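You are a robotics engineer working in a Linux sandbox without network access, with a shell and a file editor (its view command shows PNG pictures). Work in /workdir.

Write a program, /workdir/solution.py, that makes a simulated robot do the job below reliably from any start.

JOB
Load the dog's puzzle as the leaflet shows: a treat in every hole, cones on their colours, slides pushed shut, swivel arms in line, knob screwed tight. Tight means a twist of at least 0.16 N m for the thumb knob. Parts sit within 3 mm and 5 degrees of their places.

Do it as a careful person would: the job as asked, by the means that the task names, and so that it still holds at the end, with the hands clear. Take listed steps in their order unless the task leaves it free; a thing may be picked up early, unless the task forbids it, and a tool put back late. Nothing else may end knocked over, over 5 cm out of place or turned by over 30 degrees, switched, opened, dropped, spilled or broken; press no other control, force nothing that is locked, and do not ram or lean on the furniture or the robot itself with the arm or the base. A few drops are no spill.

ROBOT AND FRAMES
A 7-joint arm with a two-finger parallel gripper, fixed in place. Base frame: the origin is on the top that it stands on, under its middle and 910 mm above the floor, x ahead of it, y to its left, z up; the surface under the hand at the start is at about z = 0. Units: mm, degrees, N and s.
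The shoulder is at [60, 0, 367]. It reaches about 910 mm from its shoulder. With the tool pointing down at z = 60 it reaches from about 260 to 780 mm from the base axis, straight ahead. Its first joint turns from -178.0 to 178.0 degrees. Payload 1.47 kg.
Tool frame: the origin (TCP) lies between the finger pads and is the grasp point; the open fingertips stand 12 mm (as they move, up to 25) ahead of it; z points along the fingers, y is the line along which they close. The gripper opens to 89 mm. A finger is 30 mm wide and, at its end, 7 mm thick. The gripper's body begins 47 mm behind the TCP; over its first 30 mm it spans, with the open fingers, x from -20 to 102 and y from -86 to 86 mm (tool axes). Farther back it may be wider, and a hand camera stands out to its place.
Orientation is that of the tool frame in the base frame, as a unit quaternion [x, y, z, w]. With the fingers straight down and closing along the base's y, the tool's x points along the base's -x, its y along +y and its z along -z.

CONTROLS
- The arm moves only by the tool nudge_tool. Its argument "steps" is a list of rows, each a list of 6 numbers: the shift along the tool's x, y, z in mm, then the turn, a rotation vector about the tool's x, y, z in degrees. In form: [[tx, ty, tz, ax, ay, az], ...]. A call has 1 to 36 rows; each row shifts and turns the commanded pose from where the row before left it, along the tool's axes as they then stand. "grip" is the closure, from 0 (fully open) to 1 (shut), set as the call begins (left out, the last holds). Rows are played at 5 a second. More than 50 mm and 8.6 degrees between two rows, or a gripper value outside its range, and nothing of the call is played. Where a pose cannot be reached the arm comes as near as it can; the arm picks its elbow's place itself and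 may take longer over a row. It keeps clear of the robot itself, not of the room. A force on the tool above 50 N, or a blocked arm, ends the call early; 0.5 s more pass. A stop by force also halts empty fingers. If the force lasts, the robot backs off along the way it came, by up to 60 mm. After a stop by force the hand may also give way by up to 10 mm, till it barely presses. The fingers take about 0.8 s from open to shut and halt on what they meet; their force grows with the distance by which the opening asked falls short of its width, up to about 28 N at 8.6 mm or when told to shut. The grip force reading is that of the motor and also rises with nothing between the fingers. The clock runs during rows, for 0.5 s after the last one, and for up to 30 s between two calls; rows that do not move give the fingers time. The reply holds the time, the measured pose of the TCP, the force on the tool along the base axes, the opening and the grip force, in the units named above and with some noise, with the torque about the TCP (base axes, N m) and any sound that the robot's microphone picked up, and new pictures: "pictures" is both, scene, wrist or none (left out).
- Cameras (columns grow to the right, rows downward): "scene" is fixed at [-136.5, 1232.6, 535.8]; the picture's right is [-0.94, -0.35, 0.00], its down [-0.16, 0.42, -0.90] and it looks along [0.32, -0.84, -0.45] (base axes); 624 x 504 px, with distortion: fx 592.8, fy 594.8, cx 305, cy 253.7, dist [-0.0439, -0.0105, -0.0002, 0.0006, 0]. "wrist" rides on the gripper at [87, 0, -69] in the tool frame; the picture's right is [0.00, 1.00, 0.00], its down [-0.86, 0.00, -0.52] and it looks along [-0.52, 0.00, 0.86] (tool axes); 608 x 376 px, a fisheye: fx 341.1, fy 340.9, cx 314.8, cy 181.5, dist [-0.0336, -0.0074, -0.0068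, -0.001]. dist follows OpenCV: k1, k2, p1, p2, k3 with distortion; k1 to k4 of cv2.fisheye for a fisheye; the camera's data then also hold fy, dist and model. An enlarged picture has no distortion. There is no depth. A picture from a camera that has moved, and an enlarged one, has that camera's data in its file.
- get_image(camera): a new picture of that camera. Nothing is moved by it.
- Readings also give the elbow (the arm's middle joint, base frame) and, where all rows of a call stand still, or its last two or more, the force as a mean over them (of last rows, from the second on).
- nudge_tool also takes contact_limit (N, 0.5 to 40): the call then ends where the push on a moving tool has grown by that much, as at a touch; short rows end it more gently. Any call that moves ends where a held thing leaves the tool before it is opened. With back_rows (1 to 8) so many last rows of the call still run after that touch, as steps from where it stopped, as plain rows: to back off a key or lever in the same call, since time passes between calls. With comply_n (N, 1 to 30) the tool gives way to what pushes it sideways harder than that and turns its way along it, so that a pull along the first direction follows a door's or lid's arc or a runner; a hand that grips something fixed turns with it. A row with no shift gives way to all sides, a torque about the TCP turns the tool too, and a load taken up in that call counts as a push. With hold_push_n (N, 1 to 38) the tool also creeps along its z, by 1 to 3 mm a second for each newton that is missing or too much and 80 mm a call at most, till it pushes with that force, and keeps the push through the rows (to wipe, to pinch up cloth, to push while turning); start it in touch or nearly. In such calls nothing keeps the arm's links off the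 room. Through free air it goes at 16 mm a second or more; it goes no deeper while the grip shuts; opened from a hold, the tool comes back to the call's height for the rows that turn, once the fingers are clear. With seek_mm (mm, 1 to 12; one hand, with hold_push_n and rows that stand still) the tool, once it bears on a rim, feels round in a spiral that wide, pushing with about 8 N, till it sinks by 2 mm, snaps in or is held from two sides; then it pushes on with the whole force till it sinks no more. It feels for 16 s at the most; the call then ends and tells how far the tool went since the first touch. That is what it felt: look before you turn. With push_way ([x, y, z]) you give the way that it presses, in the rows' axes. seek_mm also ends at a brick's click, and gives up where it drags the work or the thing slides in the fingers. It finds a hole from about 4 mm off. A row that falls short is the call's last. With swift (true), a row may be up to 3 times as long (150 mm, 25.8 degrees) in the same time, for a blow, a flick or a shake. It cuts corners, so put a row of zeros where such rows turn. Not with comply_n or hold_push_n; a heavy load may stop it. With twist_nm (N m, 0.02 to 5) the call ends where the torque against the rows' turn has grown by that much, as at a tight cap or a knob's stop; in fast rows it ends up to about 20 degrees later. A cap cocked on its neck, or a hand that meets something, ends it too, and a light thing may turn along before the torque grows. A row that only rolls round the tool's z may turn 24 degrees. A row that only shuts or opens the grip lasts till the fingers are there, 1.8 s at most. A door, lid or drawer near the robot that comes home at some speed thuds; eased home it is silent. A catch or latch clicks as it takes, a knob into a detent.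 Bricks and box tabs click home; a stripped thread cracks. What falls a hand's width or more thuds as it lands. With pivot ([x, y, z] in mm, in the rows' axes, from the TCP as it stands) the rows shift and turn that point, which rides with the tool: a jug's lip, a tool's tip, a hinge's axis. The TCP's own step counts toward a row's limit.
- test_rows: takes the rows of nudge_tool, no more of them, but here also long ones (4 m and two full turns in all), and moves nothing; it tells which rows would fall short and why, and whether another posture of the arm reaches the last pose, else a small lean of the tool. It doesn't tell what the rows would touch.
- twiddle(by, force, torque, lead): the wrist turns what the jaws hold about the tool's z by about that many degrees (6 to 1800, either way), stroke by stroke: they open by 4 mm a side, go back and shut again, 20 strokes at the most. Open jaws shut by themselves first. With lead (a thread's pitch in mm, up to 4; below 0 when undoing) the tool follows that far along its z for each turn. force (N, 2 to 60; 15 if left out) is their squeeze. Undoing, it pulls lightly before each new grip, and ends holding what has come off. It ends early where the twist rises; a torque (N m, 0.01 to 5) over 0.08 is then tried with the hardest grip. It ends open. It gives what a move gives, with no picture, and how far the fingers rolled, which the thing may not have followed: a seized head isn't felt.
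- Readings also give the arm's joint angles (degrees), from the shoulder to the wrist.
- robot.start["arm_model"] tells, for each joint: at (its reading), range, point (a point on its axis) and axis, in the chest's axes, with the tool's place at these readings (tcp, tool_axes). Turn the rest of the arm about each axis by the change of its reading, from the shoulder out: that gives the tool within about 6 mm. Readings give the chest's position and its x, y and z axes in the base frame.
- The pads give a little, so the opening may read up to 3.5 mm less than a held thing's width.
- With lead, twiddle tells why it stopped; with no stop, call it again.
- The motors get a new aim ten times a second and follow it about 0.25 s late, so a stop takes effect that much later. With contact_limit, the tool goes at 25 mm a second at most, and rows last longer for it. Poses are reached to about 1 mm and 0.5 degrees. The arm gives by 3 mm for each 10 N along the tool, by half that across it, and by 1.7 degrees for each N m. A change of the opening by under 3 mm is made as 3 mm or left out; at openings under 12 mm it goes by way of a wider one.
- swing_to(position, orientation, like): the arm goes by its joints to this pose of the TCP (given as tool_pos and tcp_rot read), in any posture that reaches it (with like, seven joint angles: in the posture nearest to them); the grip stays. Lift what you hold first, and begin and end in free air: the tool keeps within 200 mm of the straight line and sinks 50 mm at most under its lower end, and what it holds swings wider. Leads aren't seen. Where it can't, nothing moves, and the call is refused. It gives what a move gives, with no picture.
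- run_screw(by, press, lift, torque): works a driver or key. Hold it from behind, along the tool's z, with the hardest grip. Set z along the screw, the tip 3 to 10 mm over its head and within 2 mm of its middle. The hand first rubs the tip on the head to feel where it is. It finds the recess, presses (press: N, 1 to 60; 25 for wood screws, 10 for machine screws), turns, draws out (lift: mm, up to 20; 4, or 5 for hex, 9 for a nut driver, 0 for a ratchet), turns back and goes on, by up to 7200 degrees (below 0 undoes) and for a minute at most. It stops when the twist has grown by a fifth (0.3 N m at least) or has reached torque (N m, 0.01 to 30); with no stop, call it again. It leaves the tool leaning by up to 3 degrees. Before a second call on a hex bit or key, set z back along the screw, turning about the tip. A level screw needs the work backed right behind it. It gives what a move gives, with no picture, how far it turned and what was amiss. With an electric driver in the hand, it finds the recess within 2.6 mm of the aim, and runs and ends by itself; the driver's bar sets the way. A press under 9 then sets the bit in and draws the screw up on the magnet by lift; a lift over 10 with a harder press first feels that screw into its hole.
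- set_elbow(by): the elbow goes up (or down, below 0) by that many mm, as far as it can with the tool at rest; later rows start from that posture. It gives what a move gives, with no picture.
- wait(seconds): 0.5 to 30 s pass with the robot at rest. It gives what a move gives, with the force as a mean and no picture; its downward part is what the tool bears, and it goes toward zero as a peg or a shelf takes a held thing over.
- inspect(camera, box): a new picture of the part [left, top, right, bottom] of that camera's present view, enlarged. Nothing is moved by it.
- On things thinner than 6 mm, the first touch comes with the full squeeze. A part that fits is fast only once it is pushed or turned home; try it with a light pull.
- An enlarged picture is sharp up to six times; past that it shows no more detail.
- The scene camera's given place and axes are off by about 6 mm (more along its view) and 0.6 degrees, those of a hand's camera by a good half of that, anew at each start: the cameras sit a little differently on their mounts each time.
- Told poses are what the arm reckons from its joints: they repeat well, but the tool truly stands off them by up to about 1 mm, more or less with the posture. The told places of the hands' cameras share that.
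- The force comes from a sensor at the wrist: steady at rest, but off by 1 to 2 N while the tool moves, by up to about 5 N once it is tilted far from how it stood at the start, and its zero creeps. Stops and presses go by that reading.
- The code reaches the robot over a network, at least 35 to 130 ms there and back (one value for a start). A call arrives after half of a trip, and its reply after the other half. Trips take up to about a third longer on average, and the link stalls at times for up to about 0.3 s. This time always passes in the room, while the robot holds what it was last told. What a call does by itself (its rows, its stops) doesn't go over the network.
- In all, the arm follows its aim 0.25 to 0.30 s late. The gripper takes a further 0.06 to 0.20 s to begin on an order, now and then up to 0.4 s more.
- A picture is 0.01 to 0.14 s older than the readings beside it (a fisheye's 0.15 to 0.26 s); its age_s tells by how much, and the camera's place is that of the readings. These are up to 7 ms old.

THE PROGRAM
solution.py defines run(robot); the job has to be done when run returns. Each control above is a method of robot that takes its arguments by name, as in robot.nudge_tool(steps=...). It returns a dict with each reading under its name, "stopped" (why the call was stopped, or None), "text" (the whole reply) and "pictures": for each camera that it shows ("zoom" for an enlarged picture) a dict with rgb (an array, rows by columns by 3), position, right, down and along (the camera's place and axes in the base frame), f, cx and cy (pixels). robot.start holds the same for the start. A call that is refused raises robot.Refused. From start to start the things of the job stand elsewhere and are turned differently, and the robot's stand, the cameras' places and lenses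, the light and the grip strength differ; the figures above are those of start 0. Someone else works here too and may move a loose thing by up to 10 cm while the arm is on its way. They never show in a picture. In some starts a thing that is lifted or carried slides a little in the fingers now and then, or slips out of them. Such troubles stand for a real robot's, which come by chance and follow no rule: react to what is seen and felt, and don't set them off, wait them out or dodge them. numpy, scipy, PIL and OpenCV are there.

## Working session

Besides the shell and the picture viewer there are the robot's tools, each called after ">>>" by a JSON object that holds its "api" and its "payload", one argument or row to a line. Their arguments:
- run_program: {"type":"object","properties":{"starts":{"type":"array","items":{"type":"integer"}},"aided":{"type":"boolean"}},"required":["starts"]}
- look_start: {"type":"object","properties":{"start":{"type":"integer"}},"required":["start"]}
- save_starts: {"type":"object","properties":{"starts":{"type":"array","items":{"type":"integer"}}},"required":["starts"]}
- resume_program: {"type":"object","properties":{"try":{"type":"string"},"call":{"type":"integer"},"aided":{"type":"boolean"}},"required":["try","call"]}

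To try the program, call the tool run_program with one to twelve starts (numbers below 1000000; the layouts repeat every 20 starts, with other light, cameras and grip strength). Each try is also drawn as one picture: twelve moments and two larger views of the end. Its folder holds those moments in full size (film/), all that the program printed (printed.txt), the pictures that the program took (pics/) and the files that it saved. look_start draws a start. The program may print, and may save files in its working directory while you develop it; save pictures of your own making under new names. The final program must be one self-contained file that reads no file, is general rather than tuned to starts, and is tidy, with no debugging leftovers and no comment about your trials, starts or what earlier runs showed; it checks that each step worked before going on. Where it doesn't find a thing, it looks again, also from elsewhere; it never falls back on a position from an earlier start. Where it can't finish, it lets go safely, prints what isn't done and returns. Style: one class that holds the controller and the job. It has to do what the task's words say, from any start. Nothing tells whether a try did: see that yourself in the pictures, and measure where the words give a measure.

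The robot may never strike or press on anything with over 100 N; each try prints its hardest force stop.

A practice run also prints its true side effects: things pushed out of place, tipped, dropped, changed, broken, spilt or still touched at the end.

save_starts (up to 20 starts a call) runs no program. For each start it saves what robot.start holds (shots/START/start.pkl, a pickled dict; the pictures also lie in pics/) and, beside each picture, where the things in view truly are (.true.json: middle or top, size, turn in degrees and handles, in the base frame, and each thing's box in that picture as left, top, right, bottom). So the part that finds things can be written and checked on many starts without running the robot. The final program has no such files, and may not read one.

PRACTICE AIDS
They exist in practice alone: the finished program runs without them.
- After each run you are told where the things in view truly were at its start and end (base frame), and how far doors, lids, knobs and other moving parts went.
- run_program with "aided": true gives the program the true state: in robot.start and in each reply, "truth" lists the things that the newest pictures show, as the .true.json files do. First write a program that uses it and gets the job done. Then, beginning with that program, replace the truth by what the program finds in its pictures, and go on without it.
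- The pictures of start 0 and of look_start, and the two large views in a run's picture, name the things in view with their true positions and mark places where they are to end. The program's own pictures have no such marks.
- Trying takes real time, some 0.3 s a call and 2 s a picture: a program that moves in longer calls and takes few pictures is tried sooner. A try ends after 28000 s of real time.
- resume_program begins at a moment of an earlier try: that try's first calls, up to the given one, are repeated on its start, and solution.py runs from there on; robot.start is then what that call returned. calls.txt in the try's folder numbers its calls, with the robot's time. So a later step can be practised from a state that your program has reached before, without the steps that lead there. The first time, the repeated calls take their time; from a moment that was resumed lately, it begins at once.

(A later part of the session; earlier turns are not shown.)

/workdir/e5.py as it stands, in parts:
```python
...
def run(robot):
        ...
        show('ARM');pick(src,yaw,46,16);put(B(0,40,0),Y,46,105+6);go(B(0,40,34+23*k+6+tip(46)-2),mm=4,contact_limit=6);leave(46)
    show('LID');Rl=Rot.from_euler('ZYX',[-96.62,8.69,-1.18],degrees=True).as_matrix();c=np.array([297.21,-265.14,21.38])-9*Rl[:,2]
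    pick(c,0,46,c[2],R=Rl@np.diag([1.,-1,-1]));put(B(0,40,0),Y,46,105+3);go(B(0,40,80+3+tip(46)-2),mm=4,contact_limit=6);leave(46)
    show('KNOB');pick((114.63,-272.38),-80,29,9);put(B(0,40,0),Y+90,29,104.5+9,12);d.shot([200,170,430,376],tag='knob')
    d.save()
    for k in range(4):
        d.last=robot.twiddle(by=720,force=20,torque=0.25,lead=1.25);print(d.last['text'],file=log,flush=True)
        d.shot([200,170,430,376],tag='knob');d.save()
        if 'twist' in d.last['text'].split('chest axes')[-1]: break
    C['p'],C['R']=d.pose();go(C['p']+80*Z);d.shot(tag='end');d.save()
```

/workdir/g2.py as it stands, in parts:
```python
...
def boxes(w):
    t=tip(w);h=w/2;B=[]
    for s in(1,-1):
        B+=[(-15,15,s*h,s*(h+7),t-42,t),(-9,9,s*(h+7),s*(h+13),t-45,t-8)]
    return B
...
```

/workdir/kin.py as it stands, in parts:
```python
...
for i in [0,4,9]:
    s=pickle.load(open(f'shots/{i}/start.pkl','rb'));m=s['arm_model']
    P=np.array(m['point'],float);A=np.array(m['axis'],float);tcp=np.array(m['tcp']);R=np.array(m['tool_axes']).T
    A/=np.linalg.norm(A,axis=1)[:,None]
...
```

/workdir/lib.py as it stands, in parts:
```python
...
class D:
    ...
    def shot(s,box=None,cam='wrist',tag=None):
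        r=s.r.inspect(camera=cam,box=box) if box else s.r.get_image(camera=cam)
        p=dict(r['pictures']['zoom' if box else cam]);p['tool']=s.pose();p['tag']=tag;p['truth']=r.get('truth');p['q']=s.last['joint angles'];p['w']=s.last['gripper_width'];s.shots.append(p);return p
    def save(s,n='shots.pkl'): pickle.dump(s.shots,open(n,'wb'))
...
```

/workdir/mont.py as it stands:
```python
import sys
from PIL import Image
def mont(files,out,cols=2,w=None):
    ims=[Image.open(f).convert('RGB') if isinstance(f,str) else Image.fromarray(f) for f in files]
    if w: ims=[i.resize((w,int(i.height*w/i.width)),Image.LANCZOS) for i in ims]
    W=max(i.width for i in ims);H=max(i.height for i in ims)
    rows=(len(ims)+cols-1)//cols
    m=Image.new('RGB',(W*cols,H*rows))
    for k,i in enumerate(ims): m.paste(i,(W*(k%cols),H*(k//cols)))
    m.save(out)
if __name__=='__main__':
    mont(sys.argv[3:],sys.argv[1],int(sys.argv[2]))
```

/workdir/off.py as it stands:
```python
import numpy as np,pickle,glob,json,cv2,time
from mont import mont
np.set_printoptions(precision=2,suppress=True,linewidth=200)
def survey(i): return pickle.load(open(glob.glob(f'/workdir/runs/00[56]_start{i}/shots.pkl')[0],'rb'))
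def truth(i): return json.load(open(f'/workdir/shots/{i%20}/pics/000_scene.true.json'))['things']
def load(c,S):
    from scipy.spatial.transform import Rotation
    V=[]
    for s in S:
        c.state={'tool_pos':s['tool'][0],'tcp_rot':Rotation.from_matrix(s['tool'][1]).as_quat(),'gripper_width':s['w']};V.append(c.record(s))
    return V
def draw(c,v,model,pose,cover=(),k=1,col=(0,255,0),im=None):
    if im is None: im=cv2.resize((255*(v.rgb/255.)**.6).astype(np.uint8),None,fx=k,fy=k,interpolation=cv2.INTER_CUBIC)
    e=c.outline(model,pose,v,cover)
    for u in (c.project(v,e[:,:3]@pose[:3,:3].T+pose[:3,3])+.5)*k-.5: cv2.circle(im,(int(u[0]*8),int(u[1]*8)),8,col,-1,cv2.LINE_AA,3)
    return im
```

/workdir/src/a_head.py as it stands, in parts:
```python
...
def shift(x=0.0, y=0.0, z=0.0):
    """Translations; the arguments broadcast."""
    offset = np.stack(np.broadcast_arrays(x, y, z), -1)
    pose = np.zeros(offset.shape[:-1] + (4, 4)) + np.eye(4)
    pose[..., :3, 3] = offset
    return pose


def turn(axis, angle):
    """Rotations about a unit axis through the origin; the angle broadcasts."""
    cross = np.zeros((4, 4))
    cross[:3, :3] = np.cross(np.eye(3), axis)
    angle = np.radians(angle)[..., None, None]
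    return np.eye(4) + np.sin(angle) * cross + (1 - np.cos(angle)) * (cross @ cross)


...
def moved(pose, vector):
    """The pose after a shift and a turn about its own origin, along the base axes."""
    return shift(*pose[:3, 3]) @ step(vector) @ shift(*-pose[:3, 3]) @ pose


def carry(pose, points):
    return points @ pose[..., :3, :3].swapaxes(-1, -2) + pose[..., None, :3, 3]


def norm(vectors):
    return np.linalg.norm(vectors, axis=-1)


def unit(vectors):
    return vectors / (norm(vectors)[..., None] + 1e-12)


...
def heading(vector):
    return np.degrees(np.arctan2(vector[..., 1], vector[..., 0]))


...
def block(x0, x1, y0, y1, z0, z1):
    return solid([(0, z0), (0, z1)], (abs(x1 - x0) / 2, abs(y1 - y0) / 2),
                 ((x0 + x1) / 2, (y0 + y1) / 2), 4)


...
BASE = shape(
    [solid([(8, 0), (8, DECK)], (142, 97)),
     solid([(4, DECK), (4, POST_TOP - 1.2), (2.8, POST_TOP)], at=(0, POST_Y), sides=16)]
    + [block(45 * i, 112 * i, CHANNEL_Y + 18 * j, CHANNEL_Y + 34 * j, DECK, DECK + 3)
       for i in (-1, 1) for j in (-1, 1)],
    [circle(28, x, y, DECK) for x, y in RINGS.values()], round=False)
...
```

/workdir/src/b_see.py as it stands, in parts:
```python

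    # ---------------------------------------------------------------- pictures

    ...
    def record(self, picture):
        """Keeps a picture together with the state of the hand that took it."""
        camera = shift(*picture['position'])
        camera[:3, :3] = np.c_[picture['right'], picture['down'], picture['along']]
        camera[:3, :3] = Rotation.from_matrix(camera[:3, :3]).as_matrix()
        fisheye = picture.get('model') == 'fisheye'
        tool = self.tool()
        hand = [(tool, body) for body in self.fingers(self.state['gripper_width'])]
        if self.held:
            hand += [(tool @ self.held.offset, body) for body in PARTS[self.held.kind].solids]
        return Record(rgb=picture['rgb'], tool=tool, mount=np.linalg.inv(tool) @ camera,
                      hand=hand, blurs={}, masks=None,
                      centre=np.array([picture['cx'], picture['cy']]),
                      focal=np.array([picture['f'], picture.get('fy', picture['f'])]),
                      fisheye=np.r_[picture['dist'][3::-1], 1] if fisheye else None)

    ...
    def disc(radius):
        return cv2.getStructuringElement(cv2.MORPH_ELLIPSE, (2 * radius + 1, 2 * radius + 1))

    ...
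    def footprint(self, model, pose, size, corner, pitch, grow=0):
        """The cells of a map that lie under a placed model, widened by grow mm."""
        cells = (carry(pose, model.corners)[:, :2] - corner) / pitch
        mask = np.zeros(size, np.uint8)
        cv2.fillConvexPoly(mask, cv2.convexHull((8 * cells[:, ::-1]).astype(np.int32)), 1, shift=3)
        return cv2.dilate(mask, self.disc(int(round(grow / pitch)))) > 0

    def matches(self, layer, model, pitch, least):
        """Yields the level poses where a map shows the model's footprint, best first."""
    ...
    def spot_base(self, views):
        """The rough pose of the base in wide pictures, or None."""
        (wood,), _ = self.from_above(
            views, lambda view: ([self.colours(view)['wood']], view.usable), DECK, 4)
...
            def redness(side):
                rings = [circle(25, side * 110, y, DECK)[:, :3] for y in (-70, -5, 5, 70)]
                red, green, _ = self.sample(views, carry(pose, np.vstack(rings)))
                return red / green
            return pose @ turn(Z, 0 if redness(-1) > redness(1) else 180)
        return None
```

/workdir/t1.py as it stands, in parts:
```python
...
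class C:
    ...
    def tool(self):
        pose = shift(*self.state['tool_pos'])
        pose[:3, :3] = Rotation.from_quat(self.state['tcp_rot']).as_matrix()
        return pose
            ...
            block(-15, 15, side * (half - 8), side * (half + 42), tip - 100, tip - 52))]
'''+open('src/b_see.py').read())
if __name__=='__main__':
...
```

View /workdir/pics/a.png

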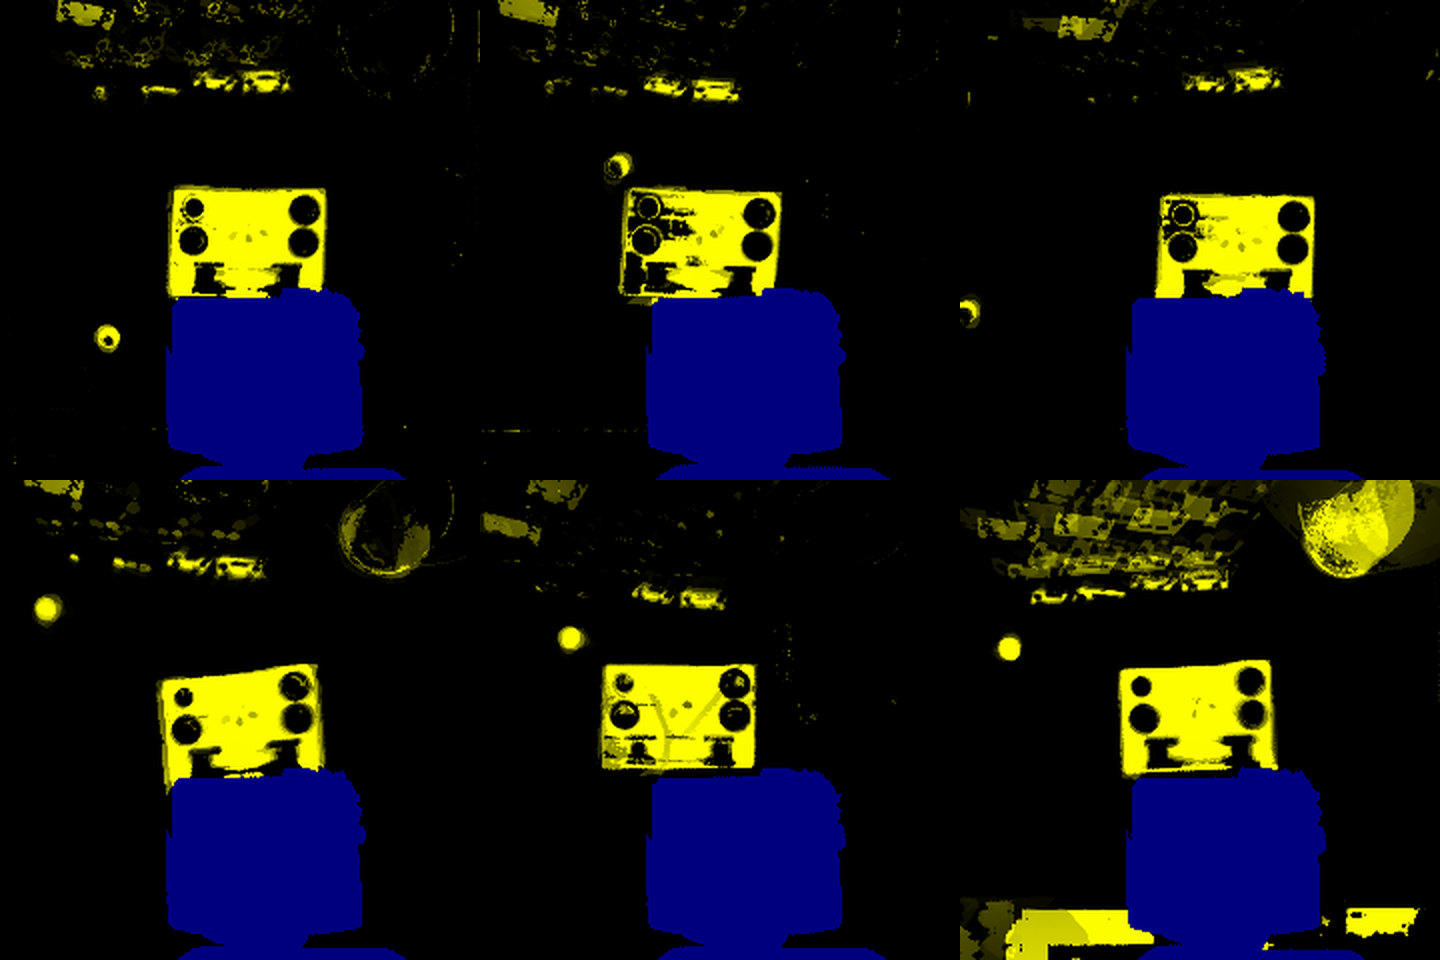

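```bash
cd /workdir; python - <<'E'
s=open('src/b_see.py').read()
s=s.replace("""        for pose, _ in self.matches(wood, BASE, 4, 0.3):
""","""        wood = cv2.morphologyEx(wood, cv2.MORPH_CLOSE, self.disc(9))
        for pose, _ in self.matches(wood, BASE, 4, 0.4):
""")
open('src/b_see.py','w').write(s)
E
python t1.py
```

```text
0 [270.0, 185.0] -90.0 [270. 180.] [270.83 183.8    2.02] -90.1 0.75 [ 5.49  1.14 -5.49  0.61  0.23  0.56] 7 0.4 0.7
1 [284.0, 131.0] -86.0 [282. 132.] [283.85 126.12   0.57] -87.4 0.62 [ 1.02  9.88 -2.44 -0.65  0.25  1.36] 6 0.5 0.7
2 [246.0, 91.0] -94.0 [250.  92.] [243.81  91.43   0.36] -93.7 0.64 [-3.56  0.23 -4.97 -0.07  0.61 -0.36] 6 0.4 0.6
3 [220.0, 235.0] -90.0 [218. 236.] [219.91 234.91   2.38] -90.2 0.7 [ 0.6   2.92 -2.64 -0.2   0.3  -0.05] 7 0.5 0.7
4 [261.0, -136.0] -138.0 [ 262. -132.] [ 259.93 -136.31    0.51] -137.7 0.73 [-6.62  0.81  3.88  0.27  0.02 -0.72] 4 0.4 0.6
5 [270.0, 185.0] -90.0 [270. 184.] [269.23 182.85   1.34] -90.4 0.71 [ 0.16  5.3  -5.99 -0.3   0.47  0.49] 7 0.4 0.6
6 [313.0, 128.0] -89.0 [310. 128.] [318.23 114.22   0.69] -91.0 0.64 [-10.03  22.05   8.68  -1.08   0.25   2.25] 6 0.5 0.7
7 [278.0, 145.0] -80.0 [278. 148.] [279.12 139.44   0.13] -81.3 0.63 [-9.65 10.36 -0.28 -1.17  0.91  1.73] 7 0.5 0.7
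8 [236.0, -116.0] -136.0 [ 234. -116.] [ 231.3  -123.12    0.18] -138.9 0.75 [-1.72  9.21 -2.7  -1.42  0.39  1.37] 4 0.5 0.7
9 [266.0, 98.0] -87.0 [262. 100.] [261.88 101.09   0.32] -86.0 0.65 [-7.72 -4.54 -3.48  0.47  1.11 -0.74] 6 0.4 0.6
10 [254.0, 220.0] -91.0 [250. 220.] [253.47 218.75   2.22] -91.4 0.59 [-1.82  1.11  0.27 -0.63  0.39  0.36] 7 0.4 0.6
11 [260.0, 79.0] -92.0 [262.  80.] [258.01  77.88   0.49] -91.8 0.71 [-1.64  2.57 -4.05  0.05  0.22 -0.18] 6 0.4 0.6
12 [312.0, -42.0] -140.0 [314. -36.] [310.66 -51.85   0.17] -141.5 0.72 [-4.44 17.    1.95 -0.39  0.14  1.18] 5 0.5 0.7
13 [275.0, 102.0] -87.0 [274. 104.] [270.77 106.26   0.42] -86.4 0.66 [-4.91 -5.93  5.83  0.63  0.47 -1.  ] 6 0.4 0.6
14 [292.0, 180.0] -88.0 [290. 180.] [291.91 177.26   3.13] -87.9 0.74 [-0.45  2.89 -6.05 -0.3   0.39  0.27] 7 0.4 0.6
15 [264.0, -8.0] -90.0 [266.  -4.] [261.79  -5.58   0.32] -88.7 0.76 [-5.78 -2.86 -2.36  0.81  0.66 -1.21] 5 0.3 0.5
16 [256.0, 133.0] -93.0 [262. 128.] [250.19 134.58   0.16] -92.5 0.72 [-4.59 -6.81  0.03  0.17 -0.21 -0.83] 6 0.4 0.6
17 [261.0, 110.0] -77.0 [262. 116.] [260.73 104.26   0.03] -79.2 0.61 [-7.93 13.73 -0.49 -1.18  0.97  1.73] 6 0.4 0.6
18 [245.0, 19.0] -92.0 [254.  24.] [244.52  20.63   0.4 ] -91.4 0.78 [-4.46  0.17 -2.4   0.27  0.42 -0.66] 6 0.4 0.5
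19 [252.0, 91.0] -85.0 [262.  88.] [251.34  87.27   0.34] -85.6 0.72 [-2.96  5.89 -7.69 -0.54  0.22  0.67] 6 0.3 0.5
```

```bash
cd /workdir; df -h /workdir | tail -1; du -sh runs; ls runs/009_start6/pics | head -6; head -c 600 runs/009_start6/calls.txt; cat runs/009_start6/pics/$(ls runs/009_start6/pics | grep json | tail -3 | head -1) | head -c 700
cat > src/c_move.py <<'E'


class PuzzleLoader:
    """The controller and the job."""

    def __init__(self, robot):
        self.robot, self.state = robot, robot.start
        self.aim = self.tool()              # the pose last commanded
        self.hand_eye = np.eye(4)           # correction of the camera's mount, in the tool frame
        self.balance = np.ones(3, np.float32)
        self.counter_warmth = 0.03
        self.base = self.held = None
        self.loose, self.seated, self.album = [], [], []
        self.ground = np.zeros(MAP_SIZE, np.float32)
        self.clutter = np.zeros(MAP_SIZE, np.float32)
        self.tabletop = None
        self.lens = self.record(robot.start['pictures']['wrist'])
        model, chest = robot.start['arm_model'], shift(*robot.start['chest position'])
        chest[:3, :3] = np.transpose(robot.start['chest axes'])
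        tcp = shift(*model['tcp'])
        tcp[:3, :3] = Rotation.from_matrix(np.transpose(model['tool_axes'])).as_matrix()
        self.arm = Record(at=np.array(model['at']), limits=np.transpose(model['range']),
                          points=carry(chest, np.array(model['point'])), tool=chest @ tcp,
                          axes=unit(np.array(model['axis']) @ chest[:3, :3].T))
        self.shoulder = self.arm.points[0]
        self.redraw()

    # ---------------------------------------------------------------- the arm and the hand

    def tool(self):
        pose = shift(*self.state['tool_pos'])
        pose[:3, :3] = Rotation.from_quat(self.state['tcp_rot']).as_matrix()
        return pose

    @staticmethod
    def fingertip(opening):
        """How far the fingertips stand ahead of the TCP; they swing on links."""
        return np.sqrt(57.4 ** 2 - (opening - 17) ** 2 / 4) - 32.2

    def fingers(self, opening):
        tip, half = self.fingertip(opening), opening / 2
        return [body for side in (-1, 1) for body in (
            block(-15, 15, side * half, side * (half + 7), tip - 39, tip),
            block(-9, 9, side * (half + 7), side * (half + 14), tip - 39, tip - 11),
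            block(-15, 15, side * (half + 1), side * (half + 18), tip - 52, tip - 39),
            block(-15, 15, side * (half - 8), side * (half + 42), tip - 100, tip - 52))]

    def forward(self, joints):
        """Tool poses, and the joints' places and axes, for rows of joint angles."""
        frames, places, axes = np.eye(4) + np.zeros((len(joints), 1, 1)), [], []
        for point, axis, angle in zip(self.arm.points, self.arm.axes, (joints - self.arm.at).T):
            places.append(frames[:, :3, :3] @ point + frames[:, :3, 3])
            axes.append(frames[:, :3, :3] @ axis)
            frames = frames @ (shift(*point) @ turn(axis, angle) @ shift(*-point))
        return frames @ self.arm.tool, np.stack(places, 1), np.stack(axes, 1)

    def inverse(self, poses, seed=None):
        """Elbow-up joint angles for rows of tool poses, and whether they reach them."""
        if seed is None:
            joints = np.tile([0.0, 10, 0, 120, 0, 50, 0], (len(poses), 1))
            joints[:, 0] = heading(poses[:, :3, 3] - 200 * poses[:, :3, 2] - self.shoulder)
            rest = self.forward(joints)[0][:, :3, :3].swapaxes(1, 2) @ poses[:, :3, :3]
            joints[:, 6] = np.degrees(np.arctan2(rest[:, 1, 0] - rest[:, 0, 1],
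                                                 rest[:, 0, 0] + rest[:, 1, 1]))
        else:
            joints = seed + np.zeros((len(poses), 7))
        freedom = np.array([1, 1, 0.15, 1, 1, 1, 1])
        low, high = self.arm.limits + np.array([[6], [-6]])
        low[3] = 33                         # short of the stretched elbow
        for _ in range(30):
            now, places, axes = self.forward(joints)
            error = gap(now, poses) * [1, 1, 1, 3.5, 3.5, 3.5]
            slope = np.dstack([np.radians(np.cross(axes, now[:, None, :3, 3] - places)), 3.5 * axes])
            slope = slope * freedom[:, None]
            pull = np.linalg.solve(slope.swapaxes(1, 2) @ slope + 0.02 * np.eye(6), error[..., None])
            change = freedom * (slope @ pull)[..., 0]
            change /= np.maximum(1, abs(change).max(1, keepdims=True) / 20)
            joints = np.clip(joints + change, low, high)
            if abs(change).max() < 0.02:
                break
        return joints, norm(error) < 1

    def line(self, goal, pace=40.0, **options):
        """Moves the tool straight to a pose, pace mm a row; False if something stopped it."""
        start, way = self.aim, gap(self.aim, goal)
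        count = int(np.clip(np.ceil(max(norm(way[:3]) / pace, norm(way[3:]) / 6)), 1, 36))
        poses = [moved(start, way * row / count) for row in range(count + 1)]
        rows = [gap(np.eye(4), np.linalg.inv(before) @ after).tolist()
                for before, after in zip(poses, poses[1:])]
        self.state = self.robot.nudge_tool(steps=rows, **options)
        self.aim = self.tool() if self.state['stopped'] else goal
        return not self.state['stopped']

    def feel(self, goal, pace=5.0, force=4.0):
        """A slow straight move that ends at the first touch; False if it did touch."""
        return self.line(goal, pace, contact_limit=force)

    def rise(self, height):
        return self.line(shift(z=height) @ self.aim, 15)

    def trim(self, goal):
        """Works off the arm's own positioning error."""
        for _ in range(3):
            error = gap(self.tool(), goal)
            if norm(error[:2]) < 0.25 and abs(error[2]) < 0.5 and norm(error[3:]) < 0.35:
                return
            self.feel(moved(self.aim, 0.8 * error))

    def open_to(self, opening):
        grip = float(np.clip(1 - opening / FULL_OPENING, 0, 1))
        self.state = self.robot.nudge_tool(steps=[[0.0] * 6], grip=grip)

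    def swing(self, goal, joints):
        """Moves by the joints, in legs short enough to stay near the straight line."""
        start = np.array(self.state['joint angles'])
        legs = int(abs(joints[0] - start[0]) // 65) + 1
        stops = np.linspace(start, joints, legs + 1)[1:]
        for pose, like in zip([*self.forward(stops)[0][:-1], goal], stops):
            try:
                self.state = self.robot.swing_to(
                    position=pose[:3, 3].tolist(), like=like.tolist(),
                    orientation=Rotation.from_matrix(pose[:3, :3]).as_quat().tolist())
            except self.robot.Refused:
                return False
            self.aim = self.tool() if self.state['stopped'] else pose
            if self.state['stopped']:
                return False
        return True

    def travel(self, goal):
        """Takes the hand to a pose through free air, as high as the way needs; False if it can't."""
        (end,), (reached,) = self.inverse(goal[None])
        if not reached:
            return False
        start, routes = np.array(self.state['joint angles']), []
        top = max(self.aim[2, 3], goal[2, 3])
        for extra, level in enumerate([None, *np.minimum(top + np.arange(0, 360, 50), max(top, 440))]):
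            stops = [] if level is None else [*self.above(self.aim, start, level),
                                              *self.above(goal, end, level)]
            stops.append((goal, end))
            postures = [start] + [joints for _, joints in stops]
            path = np.vstack([np.linspace(one, other, 8 + int(abs(other - one).max() / 6))
                              for one, other in zip(postures, postures[1:])])
            routes.append((self.hazard(path).max() + 0.5 * extra, stops))
            if routes[-1][0] <= 0.5 * extra:
                break
        return all(self.swing(*stop) for stop in min(routes, key=lambda route: route[0])[1])

    def above(self, pose, joints, level):
        """A waypoint over a pose at the given level, moved toward mid reach if need be."""
        if level - pose[2, 3] < 15:
            return []
        radial = (pose[:3, 3] - self.shoulder) * [1, 1, 0]
        offsets = np.linspace(0, 1, 9)[:, None] * (430 * unit(radial) - radial)
        poses = shift(offsets[:, 0], offsets[:, 1], level - pose[2, 3]) @ pose
        postures, reached = self.inverse(poses, joints)
        reached &= self.cramped(postures) <= 0
        return [(poses[index], postures[index]) for index in np.flatnonzero(reached)[:1]]

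    # ---------------------------------------------------------------- keeping clear

    def bodies(self, without=None):
        """The convex bodies of the base and the parts, each with its pose."""
        things = [(self.base, BASE)] if self.base is not None else []
        things += [(self.base @ seat.pose, PARTS[seat.kind]) for seat in self.seated]
        things += [(part.pose, PARTS[part.kind]) for part in self.loose if part is not without]
        return [(pose, body) for pose, model in things for body in model.solids]

    def redraw(self, without=None):
        """Draws the height maps (1 mm cells), widened by several margins."""
        heights = self.ground.copy()

        def stamp(pose, body, combine=np.maximum):
            corners = carry(pose, body.corners)
            cells = corners[:, :2] - MAP_CORNER
            low = np.clip(cells.min(0), 0, MAP_SIZE).astype(int)
            patch = heights[low[0]:max(int(cells[:, 0].max()) + 2, 0),
                            low[1]:max(int(cells[:, 1].max()) + 2, 0)]
            if patch.size:
                inside = self.footprint(body, pose, patch.shape, MAP_CORNER + low, 1)
                patch[inside] = combine(patch[inside], corners[:, 2].max())

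        for index, (pose, body) in enumerate(self.bodies(without)):
            stamp(pose, body)
            if index == 0 and self.base is not None:
                stamp(self.base, CHANNEL, np.minimum)
        for body in STAND:
            stamp(np.eye(4), body)
        self.heights = {0: heights}
        for narrow, wide in ((0, 2), (2, 6), (6, 12)):
            self.heights[wide] = cv2.dilate(self.heights[narrow], self.disc(wide - narrow))
        everything = np.maximum(self.heights[12], self.clutter)
        for margin in (22, 45):
            coarse = cv2.dilate(everything[::4, ::4], self.disc((margin - 10) // 4))
            self.heights[margin] = coarse.repeat(4, 0).repeat(4, 1)

    @staticmethod
    def depth(heights, points):
        """How far each point lies under a height map."""
        cells = np.clip((points[..., :2] - MAP_CORNER + 0.5).astype(int), 0, np.array(MAP_SIZE) - 1)
        return heights[cells[..., 0], cells[..., 1]] - points[..., 2]

    @staticmethod
    def lattice(bodies, spacing):
        """Points on the faces of the bodies' bounding boxes."""
        points = []
        for body in bodies:
            low, high = body.corners.min(0), body.corners.max(0)
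            ticks = [np.linspace(a, b, int(np.ceil((b - a) / spacing)) + 1) for a, b in zip(low, high)]
            box = np.stack(np.meshgrid(*ticks), -1).reshape(-1, 3)
            points.append(box[((box == low) | (box == high)).any(1)])
        return np.vstack(points)

    def hand_points(self, opening):
        """Points on the fingers' ends, and on the rest of the hand."""
        fingers = self.fingers(opening)
        return (self.lattice(fingers[0:2] + fingers[4:6], 8),
                self.lattice(fingers[2:4] + fingers[6:8] + PALM, 19))

    def cramped(self, joints):
        """How far the arm's links reach into their margin to the room and the robot's pole."""
        places = self.forward(joints)[1]
        share = np.linspace(0, 1, 5)[:, None, None]
        upper = places[:, 1] + share * (places[:, 3] - places[:, 1])
        fore = places[:, 3] + share * (places[:, 5] - places[:, 3])
        wrist = places[:, 5] + share * (places[:, 6] - places[:, 5])
        pole = POLE_CLEARANCE - norm(np.r_[upper, fore][..., :2] - POLE).min(0)
        room = self.depth(self.heights[45], np.r_[fore[2:], wrist]).max(0) + 45
        return np.maximum(pole, room)

    def hazard(self, joints):
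        """How far the hand, its load and the arm reach into the margins kept in passing."""
        points = np.vstack(self.hand_points(self.state['gripper_width']))
        if self.held:
            load = self.lattice(PARTS[self.held.kind].solids, 15)
            points = np.r_[points, carry(self.held.offset, load)]
        hand = self.depth(self.heights[22], carry(self.forward(joints)[0], points)).max(1) + 20
        return np.maximum(np.maximum(hand, self.cramped(joints)), 0)
E
```

```text
/dev/vda        252G  2.0G   80G   3% /
482M	runs
000_scene.json
000_scene.png
000_wrist.json
000_wrist.png
006_zoom.json
006_zoom.png
1 0.8 s nudge_tool
2 4.5 s swing_to
3 5.5 s swing_to
4 6.3 s nudge_tool
5 6.4 s inspect
6 9.0 s swing_to
7 9.8 s nudge_tool
8 9.8 s inspect
9 10.7 s swing_to
10 12.1 s nudge_tool
11 12.2 s inspect
12 13.1 s swing_to
13 14.3 s nudge_tool
14 14.3 s inspect
15 16.6 s swing_to
16 17.6 s nudge_tool
17 19.0 s nudge_tool
18 20.2 s nudge_tool
19 21.2 s wait
20 22.2 s nudge_tool
21 22.3 s inspect
22 23.3 s nudge_tool
23 24.5 s nudge_tool
24 25.6 s nudge_tool
25 27.7 s swing_to
26 28.5 s nudge_tool
27 29.7 s nudge_tool
28 30.9 s nudge_tool
29 31.9 s wait
30 32.9 s nudge_tool
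31 33.0 s inspect
32 34.0 s {"position": [439.7, 129.6, 201.5], "right": [0.0156, -0.9998, -0.0133], "down": [-0.855, -0.0202, 0.5182], "along": [-0.5184, 0.0034, -0.8551], "f": 747.3, "cx": 303.3, "cy": 59.7, "age_s": 0.21}
```

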